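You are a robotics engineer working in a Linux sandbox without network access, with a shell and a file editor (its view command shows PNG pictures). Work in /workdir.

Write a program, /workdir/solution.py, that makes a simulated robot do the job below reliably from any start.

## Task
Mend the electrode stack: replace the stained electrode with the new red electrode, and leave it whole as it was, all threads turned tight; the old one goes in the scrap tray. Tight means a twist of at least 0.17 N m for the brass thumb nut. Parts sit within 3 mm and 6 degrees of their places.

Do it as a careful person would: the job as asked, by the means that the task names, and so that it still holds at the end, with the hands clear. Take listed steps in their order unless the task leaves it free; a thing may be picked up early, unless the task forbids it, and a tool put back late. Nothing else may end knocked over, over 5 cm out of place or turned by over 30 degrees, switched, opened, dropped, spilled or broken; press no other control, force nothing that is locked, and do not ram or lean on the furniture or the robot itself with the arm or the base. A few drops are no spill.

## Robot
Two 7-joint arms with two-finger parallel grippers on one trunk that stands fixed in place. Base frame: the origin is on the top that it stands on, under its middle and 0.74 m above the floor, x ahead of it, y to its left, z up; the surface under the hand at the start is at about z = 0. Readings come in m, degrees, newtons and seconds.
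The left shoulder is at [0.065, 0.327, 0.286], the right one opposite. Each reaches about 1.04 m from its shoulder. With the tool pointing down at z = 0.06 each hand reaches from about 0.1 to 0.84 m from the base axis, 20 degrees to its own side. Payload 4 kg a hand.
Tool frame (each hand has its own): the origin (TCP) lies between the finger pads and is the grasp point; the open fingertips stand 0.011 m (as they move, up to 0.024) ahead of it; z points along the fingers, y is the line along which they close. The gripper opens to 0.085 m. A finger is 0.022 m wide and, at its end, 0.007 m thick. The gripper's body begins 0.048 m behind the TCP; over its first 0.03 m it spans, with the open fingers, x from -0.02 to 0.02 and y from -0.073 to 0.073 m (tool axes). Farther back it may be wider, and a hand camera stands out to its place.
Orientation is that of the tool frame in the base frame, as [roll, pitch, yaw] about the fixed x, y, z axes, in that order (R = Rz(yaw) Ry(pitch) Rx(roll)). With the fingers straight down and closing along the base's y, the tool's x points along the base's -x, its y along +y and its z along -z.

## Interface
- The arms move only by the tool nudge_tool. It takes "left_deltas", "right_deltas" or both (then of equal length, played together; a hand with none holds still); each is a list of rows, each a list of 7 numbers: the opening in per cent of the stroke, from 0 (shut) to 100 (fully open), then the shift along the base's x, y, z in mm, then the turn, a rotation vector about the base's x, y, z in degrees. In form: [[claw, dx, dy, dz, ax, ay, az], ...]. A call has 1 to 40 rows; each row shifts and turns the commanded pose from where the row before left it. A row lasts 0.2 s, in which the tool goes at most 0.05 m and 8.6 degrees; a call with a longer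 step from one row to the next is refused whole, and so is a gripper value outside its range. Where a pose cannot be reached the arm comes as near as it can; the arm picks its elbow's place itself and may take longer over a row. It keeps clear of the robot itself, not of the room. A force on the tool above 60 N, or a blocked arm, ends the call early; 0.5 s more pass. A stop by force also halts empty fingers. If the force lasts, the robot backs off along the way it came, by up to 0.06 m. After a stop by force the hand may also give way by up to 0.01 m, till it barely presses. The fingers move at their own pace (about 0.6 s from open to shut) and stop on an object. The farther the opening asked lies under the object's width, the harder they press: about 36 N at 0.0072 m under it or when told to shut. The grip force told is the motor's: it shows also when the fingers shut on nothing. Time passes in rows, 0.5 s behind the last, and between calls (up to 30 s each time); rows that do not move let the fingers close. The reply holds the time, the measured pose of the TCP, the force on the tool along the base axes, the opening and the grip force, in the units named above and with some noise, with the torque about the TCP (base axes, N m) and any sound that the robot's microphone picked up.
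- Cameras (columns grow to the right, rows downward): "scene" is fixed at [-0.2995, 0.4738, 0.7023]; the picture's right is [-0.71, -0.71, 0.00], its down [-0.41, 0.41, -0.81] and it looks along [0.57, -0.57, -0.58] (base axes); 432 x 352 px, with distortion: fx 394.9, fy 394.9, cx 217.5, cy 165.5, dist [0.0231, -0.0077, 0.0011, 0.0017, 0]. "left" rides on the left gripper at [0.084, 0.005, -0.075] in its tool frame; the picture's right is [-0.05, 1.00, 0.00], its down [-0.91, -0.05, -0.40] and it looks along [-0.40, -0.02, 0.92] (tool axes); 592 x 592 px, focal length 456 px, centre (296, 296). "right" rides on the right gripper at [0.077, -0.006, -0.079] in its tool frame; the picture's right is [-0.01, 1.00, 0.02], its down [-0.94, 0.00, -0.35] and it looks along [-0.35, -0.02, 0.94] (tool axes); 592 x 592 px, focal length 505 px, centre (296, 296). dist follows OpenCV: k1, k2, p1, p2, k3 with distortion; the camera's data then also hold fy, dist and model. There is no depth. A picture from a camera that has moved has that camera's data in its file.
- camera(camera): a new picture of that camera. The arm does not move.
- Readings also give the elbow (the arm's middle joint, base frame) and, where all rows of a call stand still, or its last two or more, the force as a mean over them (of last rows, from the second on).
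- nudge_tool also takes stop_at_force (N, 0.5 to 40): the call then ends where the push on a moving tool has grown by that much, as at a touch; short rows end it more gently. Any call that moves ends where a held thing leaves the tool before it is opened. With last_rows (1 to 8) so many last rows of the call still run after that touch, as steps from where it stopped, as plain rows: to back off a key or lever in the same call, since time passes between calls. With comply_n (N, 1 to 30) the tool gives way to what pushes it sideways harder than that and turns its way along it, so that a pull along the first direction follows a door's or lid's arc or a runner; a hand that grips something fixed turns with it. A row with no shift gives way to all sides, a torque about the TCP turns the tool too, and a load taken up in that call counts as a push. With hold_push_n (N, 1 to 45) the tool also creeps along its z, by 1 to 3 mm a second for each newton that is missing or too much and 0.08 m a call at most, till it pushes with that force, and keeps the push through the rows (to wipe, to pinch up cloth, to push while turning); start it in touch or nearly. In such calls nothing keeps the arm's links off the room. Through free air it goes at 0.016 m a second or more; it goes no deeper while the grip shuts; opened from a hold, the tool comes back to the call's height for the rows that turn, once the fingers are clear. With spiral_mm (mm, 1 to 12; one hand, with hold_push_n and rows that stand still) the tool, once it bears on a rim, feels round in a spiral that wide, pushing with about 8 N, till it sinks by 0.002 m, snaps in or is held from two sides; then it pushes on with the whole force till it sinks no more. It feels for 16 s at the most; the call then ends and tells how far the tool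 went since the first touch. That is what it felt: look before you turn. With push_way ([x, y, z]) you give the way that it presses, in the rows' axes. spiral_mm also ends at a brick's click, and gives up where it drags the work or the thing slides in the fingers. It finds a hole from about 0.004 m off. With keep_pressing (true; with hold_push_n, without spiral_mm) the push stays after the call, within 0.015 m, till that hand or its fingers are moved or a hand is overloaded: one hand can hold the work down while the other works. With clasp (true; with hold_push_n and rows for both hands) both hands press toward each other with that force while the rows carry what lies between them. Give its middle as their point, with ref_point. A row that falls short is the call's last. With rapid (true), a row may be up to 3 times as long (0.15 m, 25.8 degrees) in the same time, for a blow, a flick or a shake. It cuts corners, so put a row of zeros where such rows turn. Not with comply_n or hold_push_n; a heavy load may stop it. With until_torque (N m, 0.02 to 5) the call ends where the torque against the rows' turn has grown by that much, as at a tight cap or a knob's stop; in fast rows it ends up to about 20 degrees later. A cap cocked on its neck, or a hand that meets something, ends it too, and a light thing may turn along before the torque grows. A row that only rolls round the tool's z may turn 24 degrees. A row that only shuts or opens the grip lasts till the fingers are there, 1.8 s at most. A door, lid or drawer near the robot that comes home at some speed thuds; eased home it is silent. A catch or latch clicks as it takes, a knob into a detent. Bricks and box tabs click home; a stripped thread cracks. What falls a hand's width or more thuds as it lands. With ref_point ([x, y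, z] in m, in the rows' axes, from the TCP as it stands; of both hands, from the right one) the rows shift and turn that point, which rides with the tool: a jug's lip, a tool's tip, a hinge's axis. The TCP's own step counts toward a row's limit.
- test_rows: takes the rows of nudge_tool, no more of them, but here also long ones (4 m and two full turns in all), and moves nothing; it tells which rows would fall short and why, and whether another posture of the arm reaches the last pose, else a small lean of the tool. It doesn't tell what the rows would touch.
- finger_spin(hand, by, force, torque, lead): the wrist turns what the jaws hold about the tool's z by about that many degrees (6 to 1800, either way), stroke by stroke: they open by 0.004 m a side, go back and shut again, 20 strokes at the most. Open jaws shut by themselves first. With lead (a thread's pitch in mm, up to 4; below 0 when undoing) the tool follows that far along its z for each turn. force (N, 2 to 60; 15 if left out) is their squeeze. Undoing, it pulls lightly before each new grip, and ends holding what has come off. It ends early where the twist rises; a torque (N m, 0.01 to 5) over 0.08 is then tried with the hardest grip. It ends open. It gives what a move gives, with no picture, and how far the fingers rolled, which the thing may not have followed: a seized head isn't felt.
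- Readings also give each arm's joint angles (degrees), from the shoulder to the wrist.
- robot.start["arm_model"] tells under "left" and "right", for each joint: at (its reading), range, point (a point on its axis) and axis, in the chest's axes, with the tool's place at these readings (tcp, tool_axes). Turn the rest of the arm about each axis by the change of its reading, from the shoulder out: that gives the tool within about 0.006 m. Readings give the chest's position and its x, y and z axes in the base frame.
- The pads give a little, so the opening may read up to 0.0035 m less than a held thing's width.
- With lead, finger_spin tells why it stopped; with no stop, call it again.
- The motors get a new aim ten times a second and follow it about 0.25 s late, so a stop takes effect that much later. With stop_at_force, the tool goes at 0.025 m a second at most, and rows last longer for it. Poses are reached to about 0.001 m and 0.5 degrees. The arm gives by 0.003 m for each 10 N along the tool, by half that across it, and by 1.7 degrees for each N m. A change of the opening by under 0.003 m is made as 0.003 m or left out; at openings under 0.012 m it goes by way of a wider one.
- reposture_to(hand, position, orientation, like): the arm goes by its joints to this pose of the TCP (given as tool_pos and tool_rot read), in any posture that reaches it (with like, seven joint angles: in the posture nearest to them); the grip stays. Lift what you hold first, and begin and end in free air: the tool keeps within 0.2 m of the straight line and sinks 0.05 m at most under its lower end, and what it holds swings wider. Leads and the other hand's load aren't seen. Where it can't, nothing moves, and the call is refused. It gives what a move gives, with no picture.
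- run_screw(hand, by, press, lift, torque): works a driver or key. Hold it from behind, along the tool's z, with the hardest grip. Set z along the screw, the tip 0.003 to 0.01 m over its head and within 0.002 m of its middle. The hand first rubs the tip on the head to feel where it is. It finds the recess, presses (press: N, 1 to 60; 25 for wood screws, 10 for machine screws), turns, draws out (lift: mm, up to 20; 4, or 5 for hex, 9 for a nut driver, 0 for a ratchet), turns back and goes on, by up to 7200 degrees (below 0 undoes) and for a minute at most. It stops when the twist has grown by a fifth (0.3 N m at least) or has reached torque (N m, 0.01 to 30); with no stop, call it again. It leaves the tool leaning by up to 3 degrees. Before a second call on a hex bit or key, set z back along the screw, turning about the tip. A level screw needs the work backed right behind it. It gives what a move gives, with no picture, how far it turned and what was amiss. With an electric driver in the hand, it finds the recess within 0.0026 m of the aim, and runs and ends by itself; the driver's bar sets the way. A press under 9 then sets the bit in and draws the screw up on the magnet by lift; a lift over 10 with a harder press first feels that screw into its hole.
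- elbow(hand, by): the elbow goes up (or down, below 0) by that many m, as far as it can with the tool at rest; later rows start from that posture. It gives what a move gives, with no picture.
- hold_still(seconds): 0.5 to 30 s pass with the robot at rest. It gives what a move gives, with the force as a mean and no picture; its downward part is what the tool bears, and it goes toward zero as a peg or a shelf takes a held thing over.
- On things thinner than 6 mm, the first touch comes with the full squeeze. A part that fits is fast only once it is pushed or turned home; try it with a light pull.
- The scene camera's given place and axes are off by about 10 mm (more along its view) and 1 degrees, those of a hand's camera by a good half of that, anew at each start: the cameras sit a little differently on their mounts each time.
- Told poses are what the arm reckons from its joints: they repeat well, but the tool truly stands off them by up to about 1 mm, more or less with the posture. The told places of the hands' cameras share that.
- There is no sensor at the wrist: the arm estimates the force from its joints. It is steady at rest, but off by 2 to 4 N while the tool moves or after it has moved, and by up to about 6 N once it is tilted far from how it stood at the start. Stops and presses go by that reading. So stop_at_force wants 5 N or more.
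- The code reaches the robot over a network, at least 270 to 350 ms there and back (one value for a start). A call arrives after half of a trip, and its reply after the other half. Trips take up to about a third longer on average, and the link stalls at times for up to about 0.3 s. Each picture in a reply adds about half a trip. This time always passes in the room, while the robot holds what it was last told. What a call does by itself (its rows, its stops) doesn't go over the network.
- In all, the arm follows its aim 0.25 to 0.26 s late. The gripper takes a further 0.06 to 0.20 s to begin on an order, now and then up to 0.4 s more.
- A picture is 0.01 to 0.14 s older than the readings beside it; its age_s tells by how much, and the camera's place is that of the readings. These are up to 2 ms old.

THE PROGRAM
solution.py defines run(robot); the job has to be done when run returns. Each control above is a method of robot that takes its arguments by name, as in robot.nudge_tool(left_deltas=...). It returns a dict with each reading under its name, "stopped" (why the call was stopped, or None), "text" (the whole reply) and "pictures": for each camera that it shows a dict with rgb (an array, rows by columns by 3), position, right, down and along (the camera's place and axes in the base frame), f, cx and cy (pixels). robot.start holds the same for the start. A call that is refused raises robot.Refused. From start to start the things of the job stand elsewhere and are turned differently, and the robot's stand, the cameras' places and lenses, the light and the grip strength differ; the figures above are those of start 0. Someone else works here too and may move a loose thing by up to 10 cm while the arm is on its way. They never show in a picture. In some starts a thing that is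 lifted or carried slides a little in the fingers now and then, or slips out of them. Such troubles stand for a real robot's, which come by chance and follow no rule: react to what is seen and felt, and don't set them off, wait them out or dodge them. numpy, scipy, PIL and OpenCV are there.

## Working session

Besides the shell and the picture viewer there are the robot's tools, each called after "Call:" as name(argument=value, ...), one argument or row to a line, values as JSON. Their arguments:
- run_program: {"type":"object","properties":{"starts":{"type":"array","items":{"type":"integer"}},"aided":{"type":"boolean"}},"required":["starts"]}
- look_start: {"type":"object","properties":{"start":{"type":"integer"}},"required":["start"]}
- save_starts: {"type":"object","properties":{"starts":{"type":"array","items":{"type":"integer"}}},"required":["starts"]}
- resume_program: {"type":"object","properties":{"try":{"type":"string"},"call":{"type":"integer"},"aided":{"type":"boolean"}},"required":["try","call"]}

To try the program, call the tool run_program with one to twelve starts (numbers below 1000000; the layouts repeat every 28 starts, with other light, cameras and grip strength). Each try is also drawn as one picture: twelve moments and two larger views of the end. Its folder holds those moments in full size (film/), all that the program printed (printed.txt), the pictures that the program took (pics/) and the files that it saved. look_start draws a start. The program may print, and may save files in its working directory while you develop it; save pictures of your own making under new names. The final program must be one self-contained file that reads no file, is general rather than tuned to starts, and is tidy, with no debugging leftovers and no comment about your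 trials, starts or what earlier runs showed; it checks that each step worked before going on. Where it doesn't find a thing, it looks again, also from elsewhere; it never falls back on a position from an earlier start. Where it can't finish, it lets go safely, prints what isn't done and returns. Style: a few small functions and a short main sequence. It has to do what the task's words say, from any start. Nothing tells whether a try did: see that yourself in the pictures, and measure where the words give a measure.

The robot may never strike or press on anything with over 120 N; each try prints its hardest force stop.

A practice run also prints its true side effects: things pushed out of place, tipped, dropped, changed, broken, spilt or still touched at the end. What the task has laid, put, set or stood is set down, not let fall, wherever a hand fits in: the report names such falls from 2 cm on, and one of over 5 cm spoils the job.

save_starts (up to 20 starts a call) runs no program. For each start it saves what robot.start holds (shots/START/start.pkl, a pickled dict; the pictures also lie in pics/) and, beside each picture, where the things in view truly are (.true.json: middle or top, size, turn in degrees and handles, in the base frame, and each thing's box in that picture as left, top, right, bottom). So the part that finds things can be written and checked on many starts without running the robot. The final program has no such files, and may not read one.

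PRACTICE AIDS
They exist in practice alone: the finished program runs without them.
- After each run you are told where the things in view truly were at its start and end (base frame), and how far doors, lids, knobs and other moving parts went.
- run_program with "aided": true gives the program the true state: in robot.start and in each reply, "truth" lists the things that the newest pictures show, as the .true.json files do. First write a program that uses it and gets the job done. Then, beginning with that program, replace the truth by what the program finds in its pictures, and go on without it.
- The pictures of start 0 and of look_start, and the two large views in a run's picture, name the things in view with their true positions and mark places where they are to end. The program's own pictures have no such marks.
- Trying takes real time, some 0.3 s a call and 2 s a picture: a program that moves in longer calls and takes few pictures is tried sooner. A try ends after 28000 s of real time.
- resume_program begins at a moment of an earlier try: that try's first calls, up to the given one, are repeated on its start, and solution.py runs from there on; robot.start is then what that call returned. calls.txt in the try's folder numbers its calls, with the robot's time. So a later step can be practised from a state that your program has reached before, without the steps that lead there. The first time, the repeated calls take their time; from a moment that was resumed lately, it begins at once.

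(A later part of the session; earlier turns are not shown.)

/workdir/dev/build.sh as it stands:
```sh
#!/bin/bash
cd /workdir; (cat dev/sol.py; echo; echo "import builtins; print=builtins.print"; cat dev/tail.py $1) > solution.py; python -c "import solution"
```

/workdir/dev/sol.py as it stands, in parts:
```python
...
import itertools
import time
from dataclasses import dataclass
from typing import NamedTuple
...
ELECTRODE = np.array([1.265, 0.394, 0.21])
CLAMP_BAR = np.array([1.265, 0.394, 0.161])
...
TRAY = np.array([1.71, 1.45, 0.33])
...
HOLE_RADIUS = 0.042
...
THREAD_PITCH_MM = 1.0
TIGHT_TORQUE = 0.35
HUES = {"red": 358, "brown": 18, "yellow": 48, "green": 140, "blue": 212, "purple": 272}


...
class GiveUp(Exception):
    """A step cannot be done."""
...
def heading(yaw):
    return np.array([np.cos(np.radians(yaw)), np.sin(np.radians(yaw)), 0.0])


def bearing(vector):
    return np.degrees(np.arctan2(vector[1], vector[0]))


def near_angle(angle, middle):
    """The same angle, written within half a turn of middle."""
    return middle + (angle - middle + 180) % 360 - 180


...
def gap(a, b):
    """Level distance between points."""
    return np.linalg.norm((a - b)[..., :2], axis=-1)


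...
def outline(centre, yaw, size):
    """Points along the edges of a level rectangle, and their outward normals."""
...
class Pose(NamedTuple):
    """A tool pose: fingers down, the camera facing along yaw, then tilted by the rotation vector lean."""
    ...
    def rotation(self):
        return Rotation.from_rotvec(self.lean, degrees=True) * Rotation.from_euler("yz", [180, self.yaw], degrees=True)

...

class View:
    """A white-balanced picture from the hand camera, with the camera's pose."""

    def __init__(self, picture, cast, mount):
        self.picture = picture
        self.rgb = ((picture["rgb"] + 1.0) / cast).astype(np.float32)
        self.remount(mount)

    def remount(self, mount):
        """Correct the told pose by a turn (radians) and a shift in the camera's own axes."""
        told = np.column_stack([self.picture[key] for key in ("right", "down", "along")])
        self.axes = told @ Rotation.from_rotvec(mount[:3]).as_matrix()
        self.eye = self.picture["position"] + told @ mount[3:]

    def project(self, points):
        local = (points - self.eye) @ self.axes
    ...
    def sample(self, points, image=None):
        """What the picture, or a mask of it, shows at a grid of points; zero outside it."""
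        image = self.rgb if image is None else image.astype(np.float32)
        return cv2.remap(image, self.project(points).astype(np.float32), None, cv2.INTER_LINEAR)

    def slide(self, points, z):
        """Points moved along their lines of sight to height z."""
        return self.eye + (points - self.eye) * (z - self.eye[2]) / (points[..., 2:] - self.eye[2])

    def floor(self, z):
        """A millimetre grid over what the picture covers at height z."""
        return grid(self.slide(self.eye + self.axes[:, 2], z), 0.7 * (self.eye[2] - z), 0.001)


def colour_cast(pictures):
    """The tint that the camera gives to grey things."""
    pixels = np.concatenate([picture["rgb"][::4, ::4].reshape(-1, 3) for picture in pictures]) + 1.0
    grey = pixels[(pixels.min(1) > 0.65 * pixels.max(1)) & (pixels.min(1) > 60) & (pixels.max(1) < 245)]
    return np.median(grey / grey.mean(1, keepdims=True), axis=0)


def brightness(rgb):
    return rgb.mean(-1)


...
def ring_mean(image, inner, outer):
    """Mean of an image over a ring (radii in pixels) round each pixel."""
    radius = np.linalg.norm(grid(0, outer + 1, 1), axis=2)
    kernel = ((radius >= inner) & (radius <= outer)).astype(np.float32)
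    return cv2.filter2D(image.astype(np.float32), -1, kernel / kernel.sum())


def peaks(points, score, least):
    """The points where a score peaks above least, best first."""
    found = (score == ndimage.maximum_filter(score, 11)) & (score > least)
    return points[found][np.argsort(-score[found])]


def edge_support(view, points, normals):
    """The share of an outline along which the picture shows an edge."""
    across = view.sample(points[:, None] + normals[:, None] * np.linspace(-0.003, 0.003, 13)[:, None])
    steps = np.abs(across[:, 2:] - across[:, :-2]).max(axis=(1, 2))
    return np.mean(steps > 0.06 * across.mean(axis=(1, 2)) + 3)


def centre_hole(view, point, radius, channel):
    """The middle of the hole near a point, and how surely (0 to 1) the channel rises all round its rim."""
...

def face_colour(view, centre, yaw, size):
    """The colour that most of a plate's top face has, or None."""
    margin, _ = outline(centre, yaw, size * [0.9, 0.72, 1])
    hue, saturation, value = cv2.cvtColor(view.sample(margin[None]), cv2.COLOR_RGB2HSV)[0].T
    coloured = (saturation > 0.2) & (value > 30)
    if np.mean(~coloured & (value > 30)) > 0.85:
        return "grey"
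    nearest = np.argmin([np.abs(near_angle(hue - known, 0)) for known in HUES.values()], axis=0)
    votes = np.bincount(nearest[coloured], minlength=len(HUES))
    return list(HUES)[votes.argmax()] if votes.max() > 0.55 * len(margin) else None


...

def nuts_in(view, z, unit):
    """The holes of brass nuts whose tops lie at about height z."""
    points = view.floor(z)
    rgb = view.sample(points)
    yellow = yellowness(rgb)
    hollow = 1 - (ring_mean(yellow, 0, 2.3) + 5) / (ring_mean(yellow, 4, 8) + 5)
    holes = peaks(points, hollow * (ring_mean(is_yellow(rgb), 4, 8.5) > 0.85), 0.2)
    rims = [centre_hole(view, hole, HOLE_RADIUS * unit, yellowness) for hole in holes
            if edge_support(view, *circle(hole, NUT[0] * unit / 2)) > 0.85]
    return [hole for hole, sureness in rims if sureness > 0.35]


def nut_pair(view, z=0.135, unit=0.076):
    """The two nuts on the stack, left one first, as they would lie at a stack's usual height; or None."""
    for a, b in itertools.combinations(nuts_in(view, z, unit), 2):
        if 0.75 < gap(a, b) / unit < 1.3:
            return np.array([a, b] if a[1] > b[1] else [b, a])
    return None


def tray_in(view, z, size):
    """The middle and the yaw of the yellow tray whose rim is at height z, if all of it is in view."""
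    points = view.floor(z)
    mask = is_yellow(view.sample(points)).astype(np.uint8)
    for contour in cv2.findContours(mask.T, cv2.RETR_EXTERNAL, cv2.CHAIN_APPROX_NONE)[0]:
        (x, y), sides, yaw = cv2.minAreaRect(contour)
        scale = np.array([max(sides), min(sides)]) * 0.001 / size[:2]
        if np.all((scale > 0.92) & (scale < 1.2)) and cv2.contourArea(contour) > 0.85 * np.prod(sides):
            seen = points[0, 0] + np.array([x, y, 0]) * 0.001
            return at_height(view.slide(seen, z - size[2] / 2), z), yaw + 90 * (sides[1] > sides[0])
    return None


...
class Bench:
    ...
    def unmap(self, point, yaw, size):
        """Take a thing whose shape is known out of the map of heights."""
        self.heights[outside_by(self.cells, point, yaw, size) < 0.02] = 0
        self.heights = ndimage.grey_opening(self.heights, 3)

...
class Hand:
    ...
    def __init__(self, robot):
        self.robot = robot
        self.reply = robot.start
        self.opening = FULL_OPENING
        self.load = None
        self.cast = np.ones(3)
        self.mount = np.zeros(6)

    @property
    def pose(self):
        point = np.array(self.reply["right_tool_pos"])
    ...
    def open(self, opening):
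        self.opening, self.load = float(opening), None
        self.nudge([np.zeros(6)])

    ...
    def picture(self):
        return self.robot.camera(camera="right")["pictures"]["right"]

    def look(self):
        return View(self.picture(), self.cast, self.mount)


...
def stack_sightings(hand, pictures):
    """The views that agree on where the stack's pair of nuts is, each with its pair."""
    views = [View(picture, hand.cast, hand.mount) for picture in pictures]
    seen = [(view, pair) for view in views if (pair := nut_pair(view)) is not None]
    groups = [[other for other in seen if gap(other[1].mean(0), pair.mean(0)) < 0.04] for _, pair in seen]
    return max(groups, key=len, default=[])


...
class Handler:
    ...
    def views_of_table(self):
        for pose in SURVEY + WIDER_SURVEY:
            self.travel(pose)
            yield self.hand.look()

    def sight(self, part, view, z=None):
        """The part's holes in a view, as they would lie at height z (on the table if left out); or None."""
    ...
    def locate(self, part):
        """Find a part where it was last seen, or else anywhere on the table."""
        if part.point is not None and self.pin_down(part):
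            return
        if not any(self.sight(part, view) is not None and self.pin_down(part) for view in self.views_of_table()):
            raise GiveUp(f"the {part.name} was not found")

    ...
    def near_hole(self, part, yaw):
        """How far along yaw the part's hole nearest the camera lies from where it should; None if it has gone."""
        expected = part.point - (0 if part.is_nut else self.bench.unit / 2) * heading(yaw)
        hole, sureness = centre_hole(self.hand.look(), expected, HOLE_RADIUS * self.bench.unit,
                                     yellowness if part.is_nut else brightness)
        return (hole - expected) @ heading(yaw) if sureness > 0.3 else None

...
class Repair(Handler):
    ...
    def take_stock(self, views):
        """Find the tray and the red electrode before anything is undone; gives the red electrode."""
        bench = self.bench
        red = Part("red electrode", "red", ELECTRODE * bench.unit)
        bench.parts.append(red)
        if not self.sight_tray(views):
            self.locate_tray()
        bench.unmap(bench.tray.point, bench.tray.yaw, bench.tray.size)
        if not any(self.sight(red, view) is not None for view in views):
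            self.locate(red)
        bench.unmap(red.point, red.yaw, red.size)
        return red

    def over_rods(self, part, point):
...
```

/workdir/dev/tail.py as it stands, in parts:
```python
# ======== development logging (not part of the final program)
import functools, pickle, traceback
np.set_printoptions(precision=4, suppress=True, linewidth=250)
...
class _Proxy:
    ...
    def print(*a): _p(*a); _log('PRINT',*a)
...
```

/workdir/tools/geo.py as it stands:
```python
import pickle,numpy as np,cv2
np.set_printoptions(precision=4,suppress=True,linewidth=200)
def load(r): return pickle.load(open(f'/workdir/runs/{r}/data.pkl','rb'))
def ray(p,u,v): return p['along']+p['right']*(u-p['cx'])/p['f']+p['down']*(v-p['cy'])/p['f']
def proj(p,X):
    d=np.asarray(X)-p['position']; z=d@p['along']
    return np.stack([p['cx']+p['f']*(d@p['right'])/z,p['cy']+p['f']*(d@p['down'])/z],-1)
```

View /workdir/out/v.png

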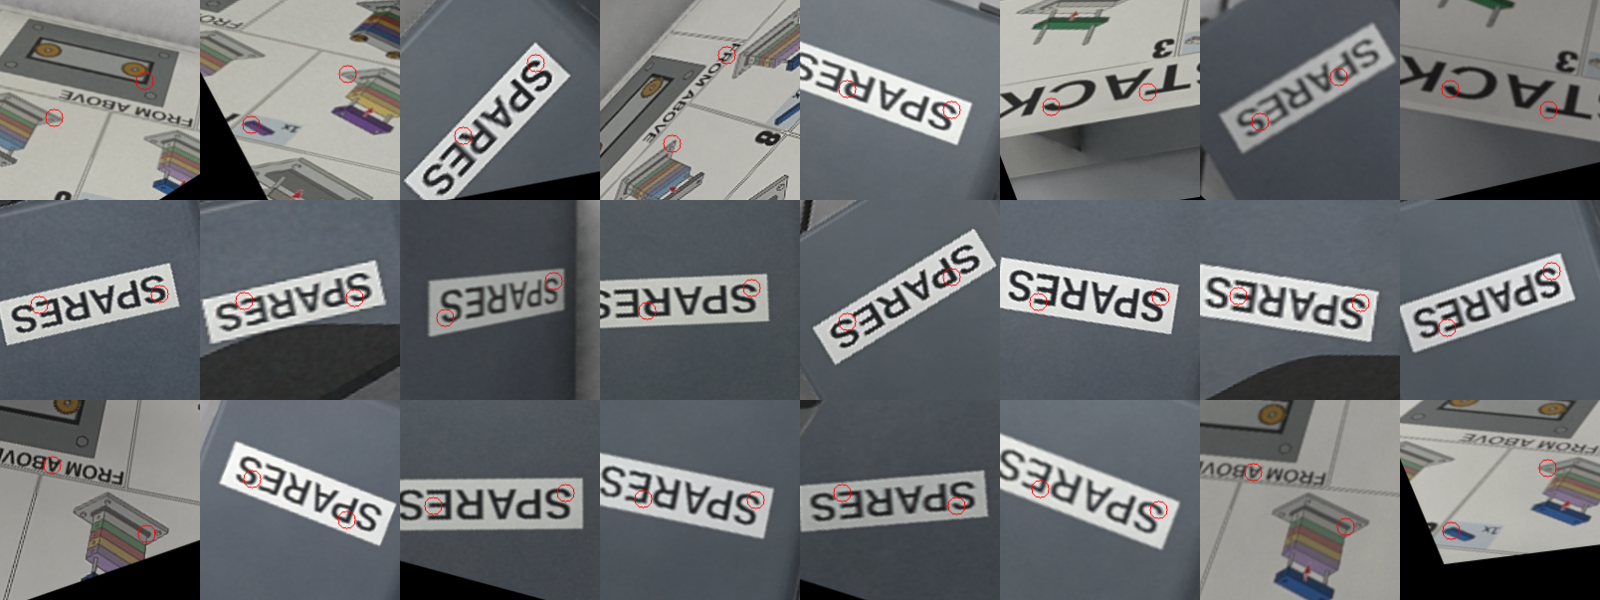

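```bash
cd /workdir && python - <<'E'
s=open('dev/sol.py').read()
def rep(a,b,n=1):
    global s
    assert s.count(a)>=1,a
    s=s.replace(a,b)
rep('''HUES = {"red": 358, "brown": 18, "yellow": 48, "green": 140, "blue": 212, "purple": 272}
''','')
rep('import time\n','')
rep('''class View:
    """A white-balanced picture from the hand camera, with the camera's pose."""

    def __init__(self, picture, cast, mount):
        self.picture = picture
        self.rgb = ((picture["rgb"] + 1.0) / cast).astype(np.float32)
        self.remount(mount)
''','''class Camera:
    """What has been learnt about the hand camera: its tint, the error of its mount, and how it shows red."""

    def __init__(self):
        self.cast = np.ones(3)
        self.mount = np.zeros(6)
        self.red_hue = 12.0

    @property
    def hues(self):
        return {"red": self.red_hue, "brown": self.red_hue + 16, "yellow": 47, "green": 140, "blue": 215, "purple": 270}


class View:
    """A white-balanced picture from the hand camera, with the camera's pose."""

    def __init__(self, picture, camera):
        self.picture, self.camera = picture, camera
        self.rgb = ((picture["rgb"] + 1.0) / camera.cast).astype(np.float32)
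        self.remount(camera.mount)
''')
a=s.index('def face_colour'); b=s.index('def nuts_in')
s=s[:a]+'''def face_hsv(view, centre, yaw, size):
    """Hue, saturation and value along the plain margin of a plate's top face."""
    margin, _ = outline(centre, yaw, size * [0.92, 0.72, 1])
    return cv2.cvtColor(view.sample(margin[None]), cv2.COLOR_RGB2HSV)[0].T


def face_colour(view, centre, yaw, size):
    """The colour that most of a plate's top face has, or None."""
    hue, saturation, value = face_hsv(view, centre, yaw, size)
    if np.mean((saturation < 0.2) & (value > 30)) > 0.85:
        return "grey"
    hues = view.camera.hues
    nearest = np.argmin([np.abs(near_angle(hue - known, 0)) for known in hues.values()], axis=0)
    votes = np.bincount(nearest[(saturation > 0.2) & (value > 30)], minlength=len(hues))
    return list(hues)[votes.argmax()] if votes.max() > 0.55 * len(hue) else None


def plates_in(view, z, size, unit, colour):
    """The pairs of holes of plates of a colour whose tops lie at about height z."""
    points = view.floor(z)
    light = brightness(view.sample(points)) + 3
    around = ring_mean(light, 5, 7.5)
    uneven = np.sqrt(np.abs(ring_mean(light ** 2, 5, 7.5) - around ** 2))
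    spots = peaks(points, (around - ring_mean(light, 0, 2.3) - 1.5 * uneven) / around * (around > 20), 0.1)
    found = []
    for pair in map(np.array, itertools.combinations(spots[:60], 2)):
        scale, middle, yaw = gap(*pair) / unit, pair.mean(0), bearing(pair[1] - pair[0])
        if (0.88 < scale < 1.16 and face_colour(view, middle, yaw, size * scale) == colour
                and edge_support(view, *outline(middle, yaw, size * scale)) > 0.6):
            holes, sureness = zip(*(centre_hole(view, spot, HOLE_RADIUS * unit * scale, brightness) for spot in pair))
            if min(sureness) > 0.45:
                found.append(np.array(holes))
    return found


'''+s[b:]
rep('''        self.cast = np.ones(3)
        self.mount = np.zeros(6)

    @property
    def pose''','''        self.camera = Camera()

    @property
    def pose''')
rep('View(self.picture(), self.cast, self.mount)','View(self.picture(), self.camera)')
rep('View(picture, hand.cast, hand.mount)','View(picture, hand.camera)')
rep('hand.cast','hand.camera.cast'); rep('hand.mount','hand.camera.mount')
rep('view.slide(seen, z - size[2] / 2)','view.slide(seen, z - size[2] / 4)')
rep('''        if not any(self.sight(red, view) is not None for view in views):
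            self.locate(red)
        bench.unmap(red.point, red.yaw, red.size)
        return red
''','''        for view in itertools.chain(views, self.views_of_table()):
            if self.sight(red, view) is not None:
                self.hand.camera.red_hue = np.median(near_angle(face_hsv(view, red.point, red.yaw, red.size)[0], 0))
                bench.unmap(red.point, red.yaw, red.size)
                return red
        raise GiveUp("the red electrode was not found")
''')
open('dev/sol.py','w').write(s)
t=open('dev/tail.py').read().replace('import functools, pickle, traceback','import functools, pickle, traceback, time'); open('dev/tail.py','w').write(t)
E
cat > /tmp/t7.py <<'E'
import sys,glob,time; sys.path[:0]=['tools','dev']
from geo import load
import sol
from sol import *
import pickle
np.set_printoptions(precision=1,suppress=True,linewidth=220)
M=pickle.load(open('out/mounts2.pkl','rb'))
sure=[]; _c=sol.centre_hole
def ch(*a): r=_c(*a); sure.append(r[1]); return r
sol.centre_hole=ch
G={'nut':[],'red':[],'grey':[]}
for r,(m,N,X) in M.items():
    D=load(r); S=[d for d in D if d['tag'] in 'sc']; cam=Camera(); cam.cast=colour_cast([d['pic'] for d in S[:6]]); cam.mount=m
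    u=gap(*N); table=N[:,2].min()-1.83*u
    s=' tray'
    T={t['name']:t for d in S for t in d['truth']}
    for d in S:
        v=View(d['pic'],cam); p=tray_in(v,table+TRAY[2]*u,TRAY*u); c=np.array(T['scrap tray']['centre'])
        if p: s+=' %.0f/%.0f'%((p[0]-c)@heading(bearing(c-v.eye))*1000,near_angle(2*(p[1]-T['scrap tray']['yaw']),0)/2)
    s+=' red '
    for d in D[:24]:
        if d['tag'] not in('s','c','r1','r2','after'): continue
        e=[t for t in d['truth'] if t['name']=='red electrode']; v=View(d['pic'],cam); sure.clear()
        p=plates_in(v,table+ELECTRODE[2]*u,ELECTRODE*u,u,'red'); G['red']+=sure; sure.clear()
        s+=('.' if not e else '-') if not p else 'X' if not e or len(p)>1 else '%d'%min(9,gap(p[0].mean(0),np.array(e[0]['centre']))*1000)
        if plates_in(v,table+ELECTRODE[2]*u,ELECTRODE*u,u,'grey'): s+='[g]'
        G['grey']+=sure
    print(r[9:].ljust(2),s)
for k in('red','grey'): print(k,np.percentile(G[k],[0,1,5,25,50,75,95,99,100])*100)
E
time python /tmp/t7.py; dev/build.sh
```

```text
0   tray 0/-0 -2/0 -3/-0 -0/0 1/0 red --00000---00000
1   tray -1/-1 -1/-0 -0/-0 red -111110-------2
14  tray -1/-0 -0/-0 -3/-0 -2/-0 -0/-0 -2/-0 -4/-0 red -0[g]---1010001-11
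15  tray -2/-0 -0/0 -16/90 1/-0 -1/0 -1/0 red ---110--------0
19  tray -0/-0 1/0 -2/-0 -2/-0 0/-0 0/-0 1/-0 2/-0 red -[g]-0[g]0[g]000----0--0
20  tray -2/0 1/-0 -1/-0 -1/0 -1/-0 0/-0 1/-0 -1/-0 -1/-0 red --1101010011-11
2   tray -0/0 -2/0 -1/0 1/1 -1/0 -1/1 red ..000---..000000111
8   tray -1/-0 -0/-0 1/-0 -2/-0 red --100-----1---00001
10  tray 1/1 -2/1 -2/1 -1/1 1/1 -1/1 -1/1 red --1012--11111100000
13  tray 1/-0 2/-1 0/-0 0/-1 1/-0 red -[g]-011-----000000110
16  tray -1/-0 -1/-0 -3/-0 -2/-0 1/-0 -1/-0 -1/-0 0/-0 red --001-----0--10-000
17  tray -0/-1 -1/-1 -0/-1 -1/-1 red --001-0---0-1000100
22  tray 1/-0 1/-1 1/-1 -1/-1 -7/-1 1/-0 0/-0 1/-0 red --0111----100011000
23  tray 0/-1 -3/-1 -3/-1 red --1222-------111100
27  tray 1/1 1/1 3/1 red --001-----1-1110110
3   tray 1/-0 -0/-0 -2/-0 -1/-0 red -[g]00110---00-0011010
5   tray 1/-1 0/-1 1/-1 -0/-1 1/-1 red --1223--------11000
9   tray 1/0 0/0 1/0 0/0 red -[g]-11010---1-0100100
red [42.4 65.6 67.1 68.4 69.3 70.6 73.4 74.9 75.9]
grey [19.5 21.7 26.6 35.8 40.  44.7 49.9 53.9 56.3]
real	0m30.954s
user	0m31.551s
sys	0m0.901s
```

```bash
cd /workdir && sed -i 's/min(sureness) > 0.45/min(sureness) > 0.54/; s/(scale > 0.92) \& (scale < 1.2)/(scale > 0.96) \& (scale < 1.15)/' dev/sol.py && cat runs/008_start0/pics/095_right.json | head -c 600; echo; cat > tools/pics.py <<'E'
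import json,cv2,numpy as np
def pic(path):
    j=json.load(open(path[:-4]+'.json')); p={k:np.array(j[k]) for k in('position','right','down','along')}
    p.update(f=j['f'],cx=j['cx'],cy=j['cy'],rgb=cv2.imread(path)[...,::-1].copy()); return p
E
cat > /tmp/t9.py <<'E'
import sys,glob,time; sys.path[:0]=['tools','dev']
from pics import pic
import sol
from sol import *
import pickle
np.set_printoptions(precision=4,suppress=True,linewidth=220)
m,N,X=pickle.load(open('out/mounts2.pkl','rb'))['013_start0']; u=gap(*N)
sure=[]; _c=sol.centre_hole
def ch(*a): r=_c(*a); sure.append(round(float(r[1]),2)); return r
sol.centre_hole=ch
cam=Camera(); cam.mount=m; cam.cast=np.array([1.06,.99,.95]); cam.red_hue=4
for f in sorted(glob.glob('runs/008_start0/pics/*.png')+glob.glob('runs/010_start0/pics/*.png')):
    v=View(pic(f),cam); s=''
    for c in('grey','blue','purple','yellow','brown','red'):
        sure.clear(); size=(CLAMP_BAR if c=='grey' else ELECTRODE)*u
        P=plates_in(v,size[2],size,u,c)
        if P or sure: s+=' %s %s %s'%(c,[p.mean(0)[:2].round(4).tolist() for p in P],sure[:4])
    sure.clear(); P=nuts_in(v,0.0148,u)
    if P or sure: s+=' nut %s %s'%([p[:2].round(4).tolist() for p in P],sure)
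    if s: print(f[-13:-10],s)
E
python /tmp/t9.py
```

```text
{"position": [0.3537, 0.2671, 0.146], "right": [0.9998, -0.0028, -0.0219], "down": [0.005, -0.936, 0.352], "along": [-0.0216, -0.352, -0.9358], "f": 505.0, "cx": 296.0, "cy": 296.0, "age_s": 0.04}
051  nut [[0.31, 0.1639]] [0.44, 0.34, 0.33]
055  nut [[0.3001, -0.101], [0.3502, -0.1007]] [0.75, 0.76]
058  nut [[0.3, -0.1008], [0.3499, -0.1004]] [0.75, 0.75]
080  nut [[0.3509, -0.1003], [0.3009, -0.1007]] [0.73, 0.71]
095  grey [[0.3602, 0.1891]] [0.76, 0.71]
097  grey [[0.3602, 0.1894]] [0.73, 0.73, 0.41, 0.47]
100  nut [[0.351, -0.1006], [0.301, -0.101]] [0.72, 0.7]
103  grey [] [0.36, 0.39]
115  blue [[0.2909, 0.2598]] [0.75, 0.75]
117  grey [[0.3603, 0.1901]] [0.71, 0.73, 0.36, 0.41] blue [[0.2908, 0.26]] [0.72, 0.72] red [[0.2117, 0.1739]] [0.72, 0.71]
120  grey [] [0.35, 0.44] nut [[0.351, -0.1007], [0.301, -0.1011]] [0.73, 0.69]
134  purple [[0.2204, 0.0405]] [0.75, 0.74]
136  purple [[0.2202, 0.0405]] [0.73, 0.71]
140  grey [] [0.35, 0.43] purple [[0.2201, 0.0402]] [0.72, 0.73] nut [[0.351, -0.1005], [0.3009, -0.1008]] [0.73, 0.73]
143  purple [[0.2199, 0.04]] [0.74, 0.74]
145  purple [[0.2198, 0.04]] [0.73, 0.75]
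147  purple [[0.2201, 0.0403]] [0.71, 0.73]
154  yellow [[0.1505, 0.0402]] [0.76, 0.76]
156  purple [[0.2204, 0.0412]] [0.72, 0.73] yellow [[0.1503, 0.0407]] [0.74, 0.73]
159  purple [[0.2201, 0.0403]] [0.72, 0.73] nut [[0.3509, -0.1002], [0.3009, -0.1006]] [0.73, 0.72]
162  purple [] [0.74, 0.47]
164  purple [] [0.74, 0.47]
167  purple [[0.22, 0.0402]] [0.72, 0.73]
174  brown [[0.2298, -0.0802]] [0.75, 0.77]
176  brown [[0.2298, -0.0799]] [0.73, 0.69] nut [[0.3504, -0.0999], [0.3005, -0.1003]] [0.73, 0.72]
178  grey [] [0.4, 0.42] purple [[0.22, 0.0402]] [0.72, 0.73] nut [[0.3008, -0.101], [0.3508, -0.1006]] [0.72, 0.72]
180  purple [[0.2202, 0.0401]] [0.73, 0.73] nut [[0.3508, -0.1005]] [0.73]
182  purple [[0.2198, 0.0405]] [0.7, 0.7] yellow [[0.1497, 0.04]] [0.69, 0.7] brown [[0.2299, -0.0799]] [0.69, 0.69] red [[0.2108, 0.1734]] [0.71, 0.7] nut [[0.3005, -0.1005], [0.3506, -0.1]] [0.71, 0.7]
211  purple [[0.22, 0.04]] [0.72, 0.73]
215  purple [[0.22, 0.04]] [0.74, 0.75]
219  purple [] [0.74, 0.44]
232  purple [[0.22, 0.0401]] [0.72, 0.73]
236  purple [[0.2204, 0.04]] [0.74, 0.75]
240  grey [] [0.75, 0.37] purple [[0.2203, 0.04]] [0.74, 0.75]
301  grey [] [0.74, 0.43]
305  grey [] [0.37, 0.4]
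354  nut [[0.3, -0.1009]] [0.76]
368  nut [[0.425, 0.0237], [0.3985, 0.0029]] [0.32, 0.4, 0.4, 0.25]
371  grey [] [0.4, 0.43] nut [[0.3928, 0.0107], [0.4175, 0.0311]] [0.32, 0.34, 0.42, 0.41]
373  nut [[0.2702, 0.1719], [0.2429, 0.1595]] [0.31, 0.3, 0.35, 0.37]
376  nut [[0.4117, 0.171]] [0.36]
399  nut [[0.3502, -0.1006]] [0.76]
413  grey [] [0.41, 0.29] brown [[0.2297, -0.0803]] [0.73, 0.72] nut [[0.3893, -0.0819], [0.4149, -0.0515], [0.421, -0.056]] [0.32, 0.4, 0.46, 0.39, 0.28]
415  grey [] [0.39, 0.27, 0.4, 0.43] brown [[0.2301, -0.0804]] [0.73, 0.72] nut [[0.4068, -0.0438], [0.3817, -0.0704], [0.4144, -0.0482]] [0.35, 0.45, 0.36, 0.43]
418  nut [[0.2573, 0.0984], [0.2293, 0.0853]] [0.32, 0.29, 0.38, 0.38]
420  nut [[0.4212, 0.0678]] [0.37, 0.33, 0.31, 0.25]
423  grey [] [0.36, 0.47, 0.49, 0.29] nut [] [0.3, 0.31, 0.26]
425  nut [] [0.32]
427  nut [] [0.33, 0.33, 0.34]
```

```bash
cd /workdir && python - <<'E'
s=open('dev/sol.py').read()
s=s.replace('min(sureness) > 0.54','min(sureness) > SURE_HOLE').replace('sureness > 0.35]','sureness > SURE_HOLE]').replace('sureness > 0.3 else','sureness > SURE_HOLE else').replace('TIGHT_TORQUE = 0.35\n','TIGHT_TORQUE = 0.35\nSURE_HOLE = 0.53\n')
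open('dev/sol.py','w').write(s)
E
cat > /tmp/t10.py <<'E'
import sys,glob,time; sys.path[:0]=['tools','dev']
from geo import load
import sol
from sol import *
import pickle
M=pickle.load(open('out/mounts2.pkl','rb'))
sure=[]; _c=sol.centre_hole
def ch(*a): r=_c(*a); sure.append(r[1]); return r
sol.centre_hole=ch
for r,(m,N,X) in M.items():
    D=load(r); S=[d for d in D if d['tag'] in 'sc']; cam=Camera(); cam.cast=colour_cast([d['pic'] for d in S[:6]]); s=''; sure.clear()
    for d in S:
        p=nut_pair(View(d['pic'],cam)); s+='-' if p is None else '+' if np.abs(p-X)[:,:2].max()<0.025 else 'X'
    print(s,np.sort(sure)[:4].round(2),end=' | ')
print(Pose(np.zeros(3),30).rotation.as_matrix().round(2))
E
python /tmp/t10.py; dev/build.sh
```

```text
--+++++++++++++ [0.68 0.69 0.69 0.69] | +++---+++++++++ [0.66 0.67 0.67 0.67] | --+++++++++++++ [0.64 0.68 0.69 0.7 ] | -++--++++++++++ [0.59 0.68 0.68 0.68] | -++---+++++++++ [0.65 0.65 0.66 0.66] | --+++++++++++++ [0.45 0.67 0.68 0.68] | -+++++++++++++ [0.65 0.68 0.68 0.68] | -+++++++++++++ [0.56 0.57 0.57 0.58] | -+++++++++++++ [0.69 0.7  0.7  0.7 ] | --++++++++++++ [0.67 0.69 0.7  0.71] | -+++++++++++++ [0.68 0.69 0.69 0.69] | -+++++++++++++ [0.68 0.7  0.71 0.71] | -+++++++++++++ [0.66 0.67 0.68 0.68] | -+---+++++++++ [0.68 0.68 0.68 0.68] | -+++++++++++++ [0.62 0.67 0.67 0.68] | -+++++++++++++ [0.66 0.66 0.67 0.67] | -++--+++++++++ [0.67 0.69 0.69 0.69] | -+++++++++++++ [0.67 0.67 0.67 0.67] | [[-0.87 -0.5   0.  ]
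 [-0.5   0.87  0.  ]
 [-0.    0.   -1.  ]]
```

Call:
run_program(
  starts=[3],
  aided=true,
)

```text
start 3: the program ran to its end; ended at 1664 s after 511 calls; force stops 0; side effects: none; picture: runs/017_start3/film.png
truly, at the start (base frame, m): white electrode middle [0.32, 0.002, 0.018], turned -77.0 degrees; green electrode middle [0.32, 0.002, 0.035], turned -77.0 degrees; red electrode middle [0.185, 0.056, 0.004], turned 133.0 degrees; yellow electrode middle [0.32, 0.002, 0.065], turned -77.0 degrees; purple electrode middle [0.32, 0.002, 0.081], turned -77.0 degrees; blue electrode middle [0.32, 0.002, 0.096], turned -77.0 degrees; clamp bar middle [0.32, 0.002, 0.11], turned -77.0 degrees; brass thumb nut middle [0.312, 0.038, 0.122], turned -77.0 degrees; brass thumb nut middle [0.329, -0.033, 0.124], turned 32.0 degrees; stained electrode middle [0.32, 0.002, 0.05], turned -77.0 degrees; scrap tray inside top [0.31, -0.223, 0.0], turned -115.0 degrees; spares case middle [0.596, -0.385, 0.022], turned -101.0 degrees; scrap tray middle [0.31, -0.223, 0.008], turned -115.0 degrees; leaflet middle [0.575, -0.003, 0.129], turned -80.0 degrees
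truly, at the end (base frame, m): white electrode middle [0.321, 0.002, 0.018], turned -77.0 degrees; green electrode middle [0.321, 0.002, 0.035], turned -77.0 degrees; red electrode middle [0.321, 0.003, 0.05], turned 103.0 degrees; yellow electrode middle [0.321, 0.002, 0.065], turned -76.0 degrees; purple electrode middle [0.32, 0.002, 0.081], turned -77.0 degrees; blue electrode middle [0.321, 0.002, 0.096], turned -77.0 degrees; clamp bar middle [0.321, 0.003, 0.109], turned -77.0 degrees; brass thumb nut middle [0.312, 0.038, 0.122], turned 40.0 degrees; brass thumb nut middle [0.329, -0.033, 0.122], turned -156.0 degrees; stained electrode middle [0.311, -0.223, 0.008], turned -115.0 degrees; scrap tray inside top [0.31, -0.222, 0.0], turned -115.0 degrees; leaflet middle [0.575, -0.003, 0.129], turned -80.0 degrees; scrap tray middle [0.31, -0.222, 0.008], turned -115.0 degrees
calls 511 sim 1663.7 cpu 7
```

View /workdir/runs/017_start3/film.png

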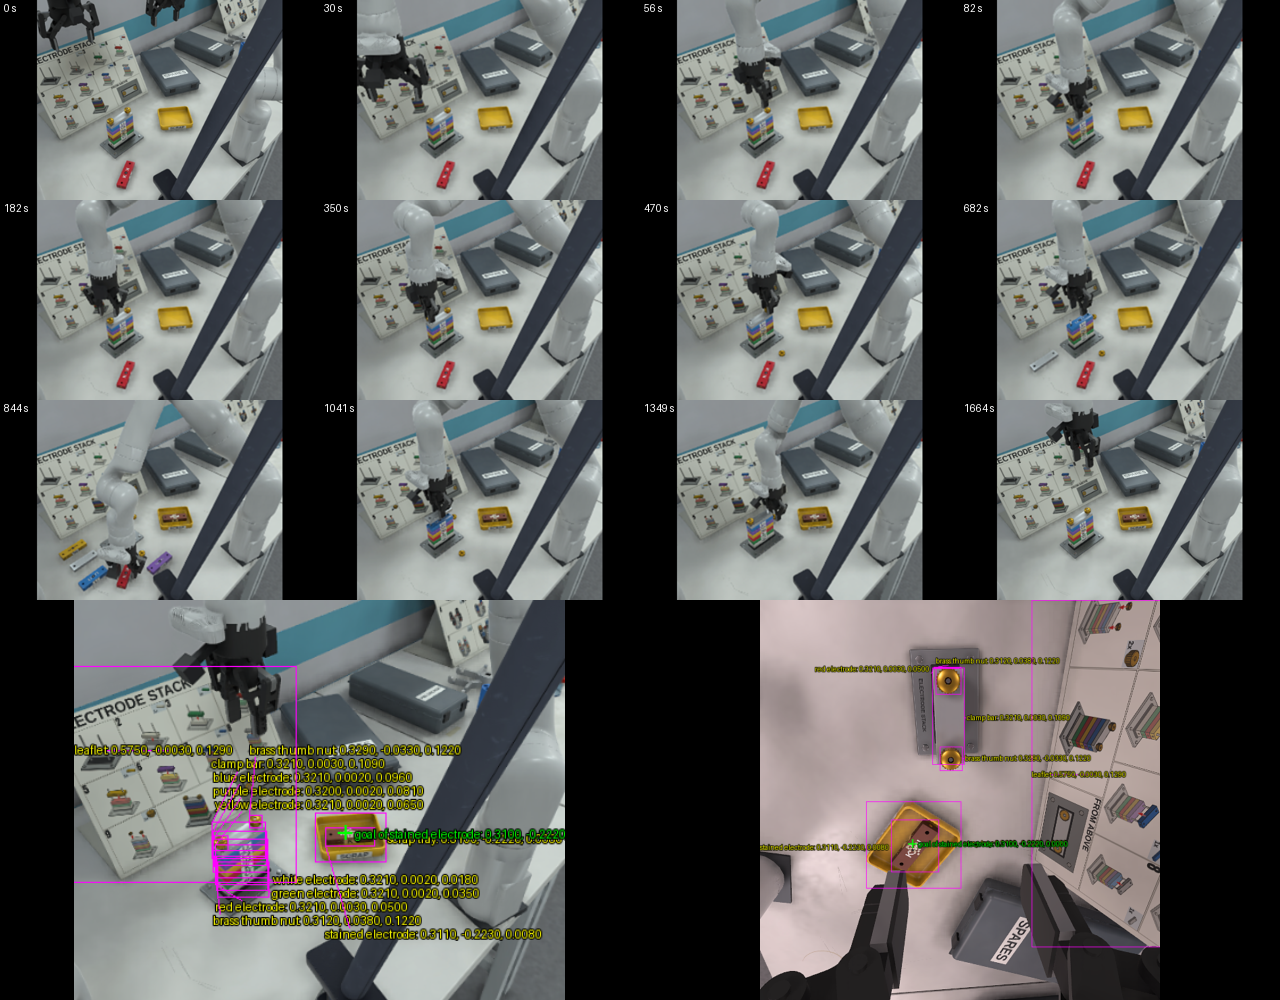

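```bash
cd /workdir; ls runs/017_start3; cut -c1-260 runs/017_start3/log.txt | sed -n '32,125p' | grep -v "tray_in None"
```

```text
calls.txt
film
film.png
log.txt
pics
printed.txt
solution.py
 29   55.5  . nudge 12  [0.3194 0.0034 0.2048] [179.9, -0.2, -82.8] F [0.7, -0.8, -1.3] w 0.0851 q [  56   22    5  100   -2   59 -133] e0.68
 30   55.5  . cam
 31   57.5  . nudge 3  [0.3193 0.0036 0.2807] [-179.8, 0.1, -82.6] F [-0.5, -1.3, -2.5] w 0.0851 q [  56   17    5   91   -2   72 -133] e0.69
 32   57.5  . cam
 32   57.5  < fit_mount [[-0.0026 -0.0034 -0.0012 -0.0021 -0.003   0.0016] [[ 0.312   0.0374  0.1264] [ 0.3282 -0.0337  0.1277]] 0.1091]
 32   57.5 < calibrate [[] [[ 0.312   0.0374  0.1264] [ 0.3282 -0.0337  0.1277]]]
 32   57.5 > measure_stack [[ 0.312   0.0374  0.1264] [ 0.3282 -0.0337  0.1277]]
 33   60.0  . nudge 1  [0.3193 0.0036 0.2808] [-179.9, 0.1, -82.6] F [0.4, -0.9, -2.8] w 0.0 q [  56   17    5   91   -2   72 -133] e0.69
 33   60.0  > touch [0.312  0.0374 0.1264] -77.1510
 34   65.7   . nudge 24  [0.3126 0.0371 0.2807] [179.9, 0.1, 103.2] F [0.7, -0.9, -0.9] w 0.0 q [ 34  23 -32  86  12  74  36] e0.67
 35   67.4   . nudge 4  [0.3112 0.0374 0.1742] [179.9, 0.1, 103.0] F [0.2, -2.2, -0.4] w 0.0 q [ 36  30 -29  98  17  57  32] e0.65
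 36   70.7   . nudge 25 {'stop_at_force': 6} [0.3118 0.0376 0.1533] [-179.8, -0.1, 102.7] F [-0.7, -0.7, 0.8] w 0.0 q [ 36  32 -28  99  18  54  31] e0.65 stopped in row 12 (right hand): the force on the tool changed by as much as was asked; the commanded pose 
 37   72.5   . nudge 29 {'stop_at_force': 6} [0.3117 0.0375 0.1533] [-179.8, -0.1, 102.7] F [0.1, -0.5, 0.6] w 0.0 q [ 36  31 -28  99  18  54  31] e0.65 stopped in row 4 (right hand): the force on the tool changed by as much as was asked; the commanded pose no
 38   73.6   . nudge 1  [0.3117 0.0367 0.1835] [-179.9, -0.1, 102.7] F [0.5, -1.7, -3.1] w 0.0 q [ 35  29 -30  97  16  58  32] e0.66
 38   73.6  < touch 0.1293
 39   73.6  . cam
 39   73.6  > touch [0.3201 0.0019 0.1155] -77.1510
 40   75.5   . nudge 2  [0.3206 0.0025 0.1838] [-179.9, -0.2, 102.7] F [-1.1, 0.7, -1.1] w 0.0 q [ 30  26 -30 101  15  57  36] e0.66
 41   76.5   . nudge 1  [0.3199 0.0013 0.163 ] [179.8, 0.3, 103.2] F [1.3, 0.5, -0.4] w 0.0 q [ 32  28 -29 103  17  53  35] e0.66
 42   80.4   . nudge 25 {'stop_at_force': 6} [0.3196 0.002  0.1392] [179.9, 0.3, 102.7] F [1.7, -0.2, -0.2] w 0.0 q [ 32  30 -28 105  18  50  33] e0.65 stopped in row 15 (right hand): the force on the tool changed by as much as was asked; the commanded pose no
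 43   82.2   . nudge 26 {'stop_at_force': 6} [0.3201 0.0023 0.1392] [179.9, 0.2, 102.7] F [1.6, 0.3, -0.8] w 0.0 q [ 32  30 -28 105  18  50  33] e0.65 stopped in row 5 (right hand): the force on the tool changed by as much as was asked; the commanded pose now 
 44   83.2   . nudge 1  [0.3199 0.0016 0.1693] [-179.9, -0.1, 102.7] F [-0.2, -0.5, -2.1] w 0.0 q [ 31  27 -30 103  16  54  36] e0.66
 44   83.2  < touch 0.1152
 44   83.2 < measure_stack 
 44   83.2 > take_stock []
 44   83.2  > sight_tray []
 44   83.2   < tray_in [[ 0.3084 -0.2236  0.0204] 64.6986]
 44   83.2  < sight_tray True
 44   83.2  < sight None
 44   83.2  < sight [[0.1597 0.0822 0.0117] [0.2092 0.0284 0.0117]]
 44   83.2 < take_stock <red electrode [0.1844 0.0553 0.0117] -47.4>
 44   83.2 > remove_nut [0.312  0.0374 0.1291]
 44   83.2  > unscrew <thumb nut [0.312  0.0374 0.1291] -77.2> [0.312  0.0374 0.1291]
 45   85.2   . nudge 1  [0.3198 0.0015 0.1787] [-179.9, -0.1, 102.7] F [-0.5, -0.8, -2.4] w 0.0 q [ 30  27 -30 102  16  56  36] e0.66
 46   86.7   . nudge 2  [0.3114 0.038  0.1787] [180.0, 0.2, 102.9] F [-0.8, -2.1, -2.0] w 0.0 q [ 36  30 -29  97  17  58  32] e0.65
 46   86.7   > nut_lift <thumb nut [0.312  0.0374 0.1291] -77.2> [0.312  0.0374 0.1291]
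 47   88.1    . nudge 1  [0.3114 0.0379 0.1789] [180.0, 0.1, 102.9] F [-0.9, -2.0, -2.0] w 0.0381 q [ 36  30 -29  97  17  58  32] e0.65
 48   89.2    . nudge 1  [0.3114 0.0381 0.1797] [180.0, 0.1, 102.9] F [-0.7, -1.8, -2.6] w 0.0381 q [ 36  29 -29  97  16  58  32] e0.65
 49   90.3    . nudge 1  [0.3124 0.0375 0.1798] [180.0, 0.1, 102.9] F [-1.3, -1.4, -2.4] w 0.0381 q [ 36  29 -29  97  16  58  32] e0.65
 50   90.3    . cam
 50   90.3   < nut_lift -0.0005
 50   90.3   > reach_nut <thumb nut [0.312  0.0374 0.1291] -77.2>
 51   92.3    . elbow 0 {'by': 0.4} [0.3123 0.0376 0.1799] [180.0, 0.1, 102.9] F [-1.6, -0.4, -1.2] w 0.0381 q [ 42  28 -20  97  11  57  38] e0.66 right hand out of reach, approached as far as the arm can: row 1
 52   93.4    . nudge 1  [0.3123 0.037  0.1592] [180.0, 0.1, 103.0] F [-1.5, -1.3, -1.5] w 0.0381 q [ 42  29 -19  99  12  54  37] e0.65
 53   94.5    . nudge 1  [0.3123 0.037  0.1591] [180.0, 0.1, 102.9] F [-1.2, -1.3, -1.3] w 0.0381 q [ 42  29 -19  99  12  54  37] e0.65
 54   95.5    . nudge 1  [0.3113 0.0375 0.1591] [180.0, 0.1, 102.9] F [-1.0, -0.8, -1.4] w 0.0381 q [ 42  29 -19  99  12  54  37] e0.65
 55   96.6    . nudge 1  [0.3123 0.0376 0.159 ] [180.0, -0.4, 102.6] F [-1.0, -0.8, -2.6] w 0.0381 q [ 42  29 -19  99  11  53  37] e0.65
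 56   98.3    . nudge 4 {'stop_at_force': 6} [0.3114 0.0374 0.1423] [179.9, 0.0, 103.0] F [-1.2, 0.5, -1.8] w 0.0381 q [ 43  31 -19 100  12  51  36] e0.65
 57  172.0   . finge 0 {'by': -1800, 'lead': -1.0} [0.3121 0.0377 0.1459] [179.5, 0.2, -87.1] F [0.1, -0.6, 0.0] w 0.0328 q [ 15  51 -73  99  52  71 172] e0.55 fingers rolled: -890.0 strokes: 6
 57  172.0   > nut_lift <thumb nut [0.312  0.0374 0.1291] -77.2> [0.312  0.0374 0.1291]
 58  173.3    . nudge 1  [0.3121 0.0377 0.1459] [179.5, 0.2, -87.1] F [0.1, -0.4, -0.2] w 0.0387 q [ 15  51 -73  99  52  71 172] e0.55
 59  182.1    . nudge 40  [0.3123 0.0381 0.1744] [-179.9, 0.7, -40.4] F [-0.1, -1.7, -1.1] w 0.0387 q [ 59  26   6  98  -4  55 -92] e0.66
 60  184.3    . nudge 6  [0.312  0.0376 0.1775] [179.5, 0.1, -87.3] F [-1.1, -0.2, -1.5] w 0.0387 q [  67   27   17   98  -10   57 -133] e0.66
 61  190.0    . nudge 24  [0.312  0.0376 0.1809] [-179.8, 0.1, 102.9] F [0.4, -2.3, -0.5] w 0.0387 q [ 35  30 -30  97  17  59  32] e0.65
 62  190.0    . cam TRUE purple electrode [0.321, 0.002, 0.081] y-77.0 t0 z[0.073, 0.088]; blue electrode [0.321, 0.002, 0.096] y-77.0 t0 z[0.088, 0.104]; clamp bar [0.321, 0.002, 0.11] y-77.0 t0 z[0.104, 0.115]; brass thumb nut [0.312, 0.038, 0.125] y93.0 t0 
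 62  190.0   < nut_lift 0.0016
 62  190.0   > reach_nut <thumb nut [0.312  0.0374 0.1313] -77.2>
 63  192.0    . elbow 0 {'by': 0.4} [0.3119 0.0377 0.1807] [-179.8, 0.0, 103.0] F [-0.1, -2.8, -1.0] w 0.0387 q [ 42  28 -20  97  11  57  38] e0.66 right hand out of reach, approached as far as the arm can: row 1
 64  193.1    . nudge 1  [0.3116 0.0367 0.1608] [-179.8, 0.1, 103.0] F [-0.7, -1.5, -1.0] w 0.0387 q [ 42  29 -20  99  12  54  37] e0.65
 65  194.2    . nudge 1  [0.3126 0.0379 0.1613] [-179.8, 0.1, 103.0] F [-0.8, -1.4, -0.2] w 0.0387 q [ 42  29 -20  98  12  54  37] e0.65
 66  195.2    . nudge 1  [0.3121 0.0375 0.1608] [179.9, -0.3, 102.5] F [-1.0, -1.1, -0.2] w 0.0387 q [ 42  29 -20  99  12  54  36] e0.66
 67  196.9    . nudge 4 {'stop_at_force': 6} [0.3118 0.0372 0.1453] [179.6, 0.1, 103.0] F [-0.2, -0.6, 0.9] w 0.0387 q [ 43  30 -19 100  13  51  36] e0.65
 68  271.4   . finge 0 {'by': -1800, 'lead': -1.0} [0.3119 0.0378 0.1491] [-179.8, 0.2, -87.1] F [0.3, -0.3, -1.8] w 0.0323 q [ 15  51 -73  99  52  71 171] e0.56 fingers rolled: -890.0 strokes: 6
 68  271.4   > nut_lift <thumb nut [0.312  0.0374 0.1313] -77.2> [0.312  0.0374 0.1291]
 69  272.7    . nudge 1  [0.3119 0.0378 0.149 ] [-179.8, 0.2, -87.1] F [0.4, -0.2, -1.7] w 0.0384 q [ 15  51 -73  99  52  71 171] e0.56
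 70  281.7    . nudge 40  [0.3117 0.0385 0.1768] [-179.5, -0.1, -40.4] F [0.7, -2.2, -2.0] w 0.0384 q [ 59  26   5  99  -3  55 -94] e0.66
 71  283.7    . nudge 6  [0.3118 0.0383 0.1811] [-179.6, 0.4, -87.1] F [0.4, -0.6, -2.7] w 0.0384 q [  67   26   17   99   -9   56 -134] e0.66
 72  289.3    . nudge 24  [0.3118 0.0382 0.1789] [179.6, -0.1, 102.7] F [-1.7, -2.0, -0.3] w 0.0384 q [ 35  29 -30  97  18  58  31] e0.65
 73  289.3    . cam TRUE brass thumb nut [0.312, 0.038, 0.127] y-100.0 t0 z[0.12, 0.134];
 73  289.3   < nut_lift 0.0041
 73  289.3   > reach_nut <thumb nut [0.312  0.0374 0.1338] -77.2>
 74  291.5    . elbow 0 {'by': 0.4} [0.3119 0.0379 0.1788] [179.6, -0.1, 102.6] F [-1.4, -2.2, -2.3] w 0.0384 q [ 41  28 -21  98  12  56  36] e0.66 right hand out of reach, approached as far as the arm can: row 1
 75  292.5    . nudge 1  [0.3119 0.0372 0.1635] [-179.7, 0.0, 103.0] F [1.3, 0.9, 0.3] w 0.0384 q [ 41  29 -21  98  12  55  37] e0.65
 76  294.2    . nudge 4 {'stop_at_force': 6} [0.3122 0.0377 0.1471] [179.9, 0.0, 102.6] F [1.5, 0.6, 0.2] w 0.0384 q [ 42  30 -20 100  13  52  35] e0.65
 77  349.9   . finge 0 {'by': -1800, 'lead': -1.0} [0.3116 0.0381 0.1544] [179.6, -0.3, -87.4] F [-0.2, -1.5, -2.6] w 0.0216 q [ 15  51 -73  98  51  72 172] e0.56 fingers rolled: -710.0 strokes: 5 stopped: it has come off its thread and is still held
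 78  350.9   . nudge 1  [0.3116 0.0381 0.1544] [179.6, -0.3, -87.4] F [0.0, -1.6, -2.2] w 0.0216 q [ 15  51 -73  98  51  72 172] e0.56
 79  360.0   . nudge 40 {'stop_at_force': 10} [0.3118 0.0377 0.1667] [179.5, 0.1, -40.7] F [-0.2, -0.6, -1.1] w 0.0216 q [ 60  27   6  98  -4  55 -93] e0.66
 80  362.0   . nudge 6 {'stop_at_force': 10} [0.3117 0.0377 0.1687] [179.4, -0.3, -87.5] F [-2.1, 0.6, -0.4] w 0.0216 q [  68   28   18   99  -10   56 -133] e0.66
 80  362.0  > park <thumb nut [0.312  0.0374 0.1338] -77.2>
 80  362.0   < free_spot [[ 0.228  -0.028   0.0108] -77.1510]
 80  362.0   > set_down <thumb nut [0.312  0.0374 0.1338] -77.2> [ 0.228  -0.028   0.0108] -77.1510
 81  363.2    . nudge 1  [0.312  0.0385 0.1838] [179.4, -0.3, -87.4] F [0.3, -0.9, -1.8] w 0.0216 q [  68   26   18   97  -10   58 -134] e0.66
 82  368.9    . nudge 24  [ 0.2274 -0.0292  0.1842] [-179.8, -0.2, 103.0] F [0.4, -0.8, -2.5] w 0.0216 q [ 38  16 -28 115   9  51  32] e0.69
 83  370.7    . nudge 4  [ 0.2279 -0.0278  0.0639] [179.9, 0.0, 102.8] F [1.3, 0.1, -2.2] w 0.0216 q [ 46  31 -19 124  21  28  21] e0.65
 84  376.1    . nudge 24 {'stop_at_force': 6} [ 0.2287 -0.0281  0.0242] [179.9, 0.0, 102.8] F [-0.2, 0.0, 0.1] w 0.0216 q [ 50  36 -14 125  25  21  18] e0.63 stopped in row 22 (right hand): the force on the tool changed by as much as was asked; the commanded p
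 85  377.9    . nudge 8 {'stop_at_force': 6} [ 0.2287 -0.0278  0.0242] [179.8, 0.0, 102.8] F [-0.2, 0.4, -0.5] w 0.0216 q [ 50  36 -14 125  25  21  18] e0.63 stopped in row 5 (right hand): the force on the tool changed by as much as was asked; the commanded po
 86  379.2    . nudge 1  [ 0.2287 -0.0278  0.0242] [179.8, 0.0, 102.8] F [-0.3, 0.5, -0.7] w 0.0344 q [ 50  36 -14 125  25  21  18] e0.63
 87  380.6    . nudge 3  [ 0.2281 -0.0288  0.0641] [-180.0, 0.3, 102.8] F [0.4, -1.1, -1.6] w 0.0344 q [ 46  31 -20 124  21  29  21] e0.65
 87  380.6   < set_down True
 87  380.6 < remove_nut <thumb nut [ 0.228  -0.028   0.0108] -77.2>
 87  380.6 > remove_nut [ 0.3282 -0.0337  0.1291]
 87  380.6  > unscrew <thumb nut [ 0.3282 -0.0337  0.1291] -77.2> [ 0.3282 -0.0337  0.1291]
 88  382.3   . nudge 4  [ 0.2277 -0.0281  0.1798] [180.0, 0.3, 102.9] F [0.3, -0.2, -0.5] w 0.0344 q [ 38  17 -28 115  11  51  31] e0.69
 89  384.5   . nudge 3  [ 0.3279 -0.0334  0.1793] [-179.7, 0.0, 102.9] F [-0.7, -0.8, -1.7] w 0.0344 q [ 29  23 -26 106  12  54  43] e0.67
```

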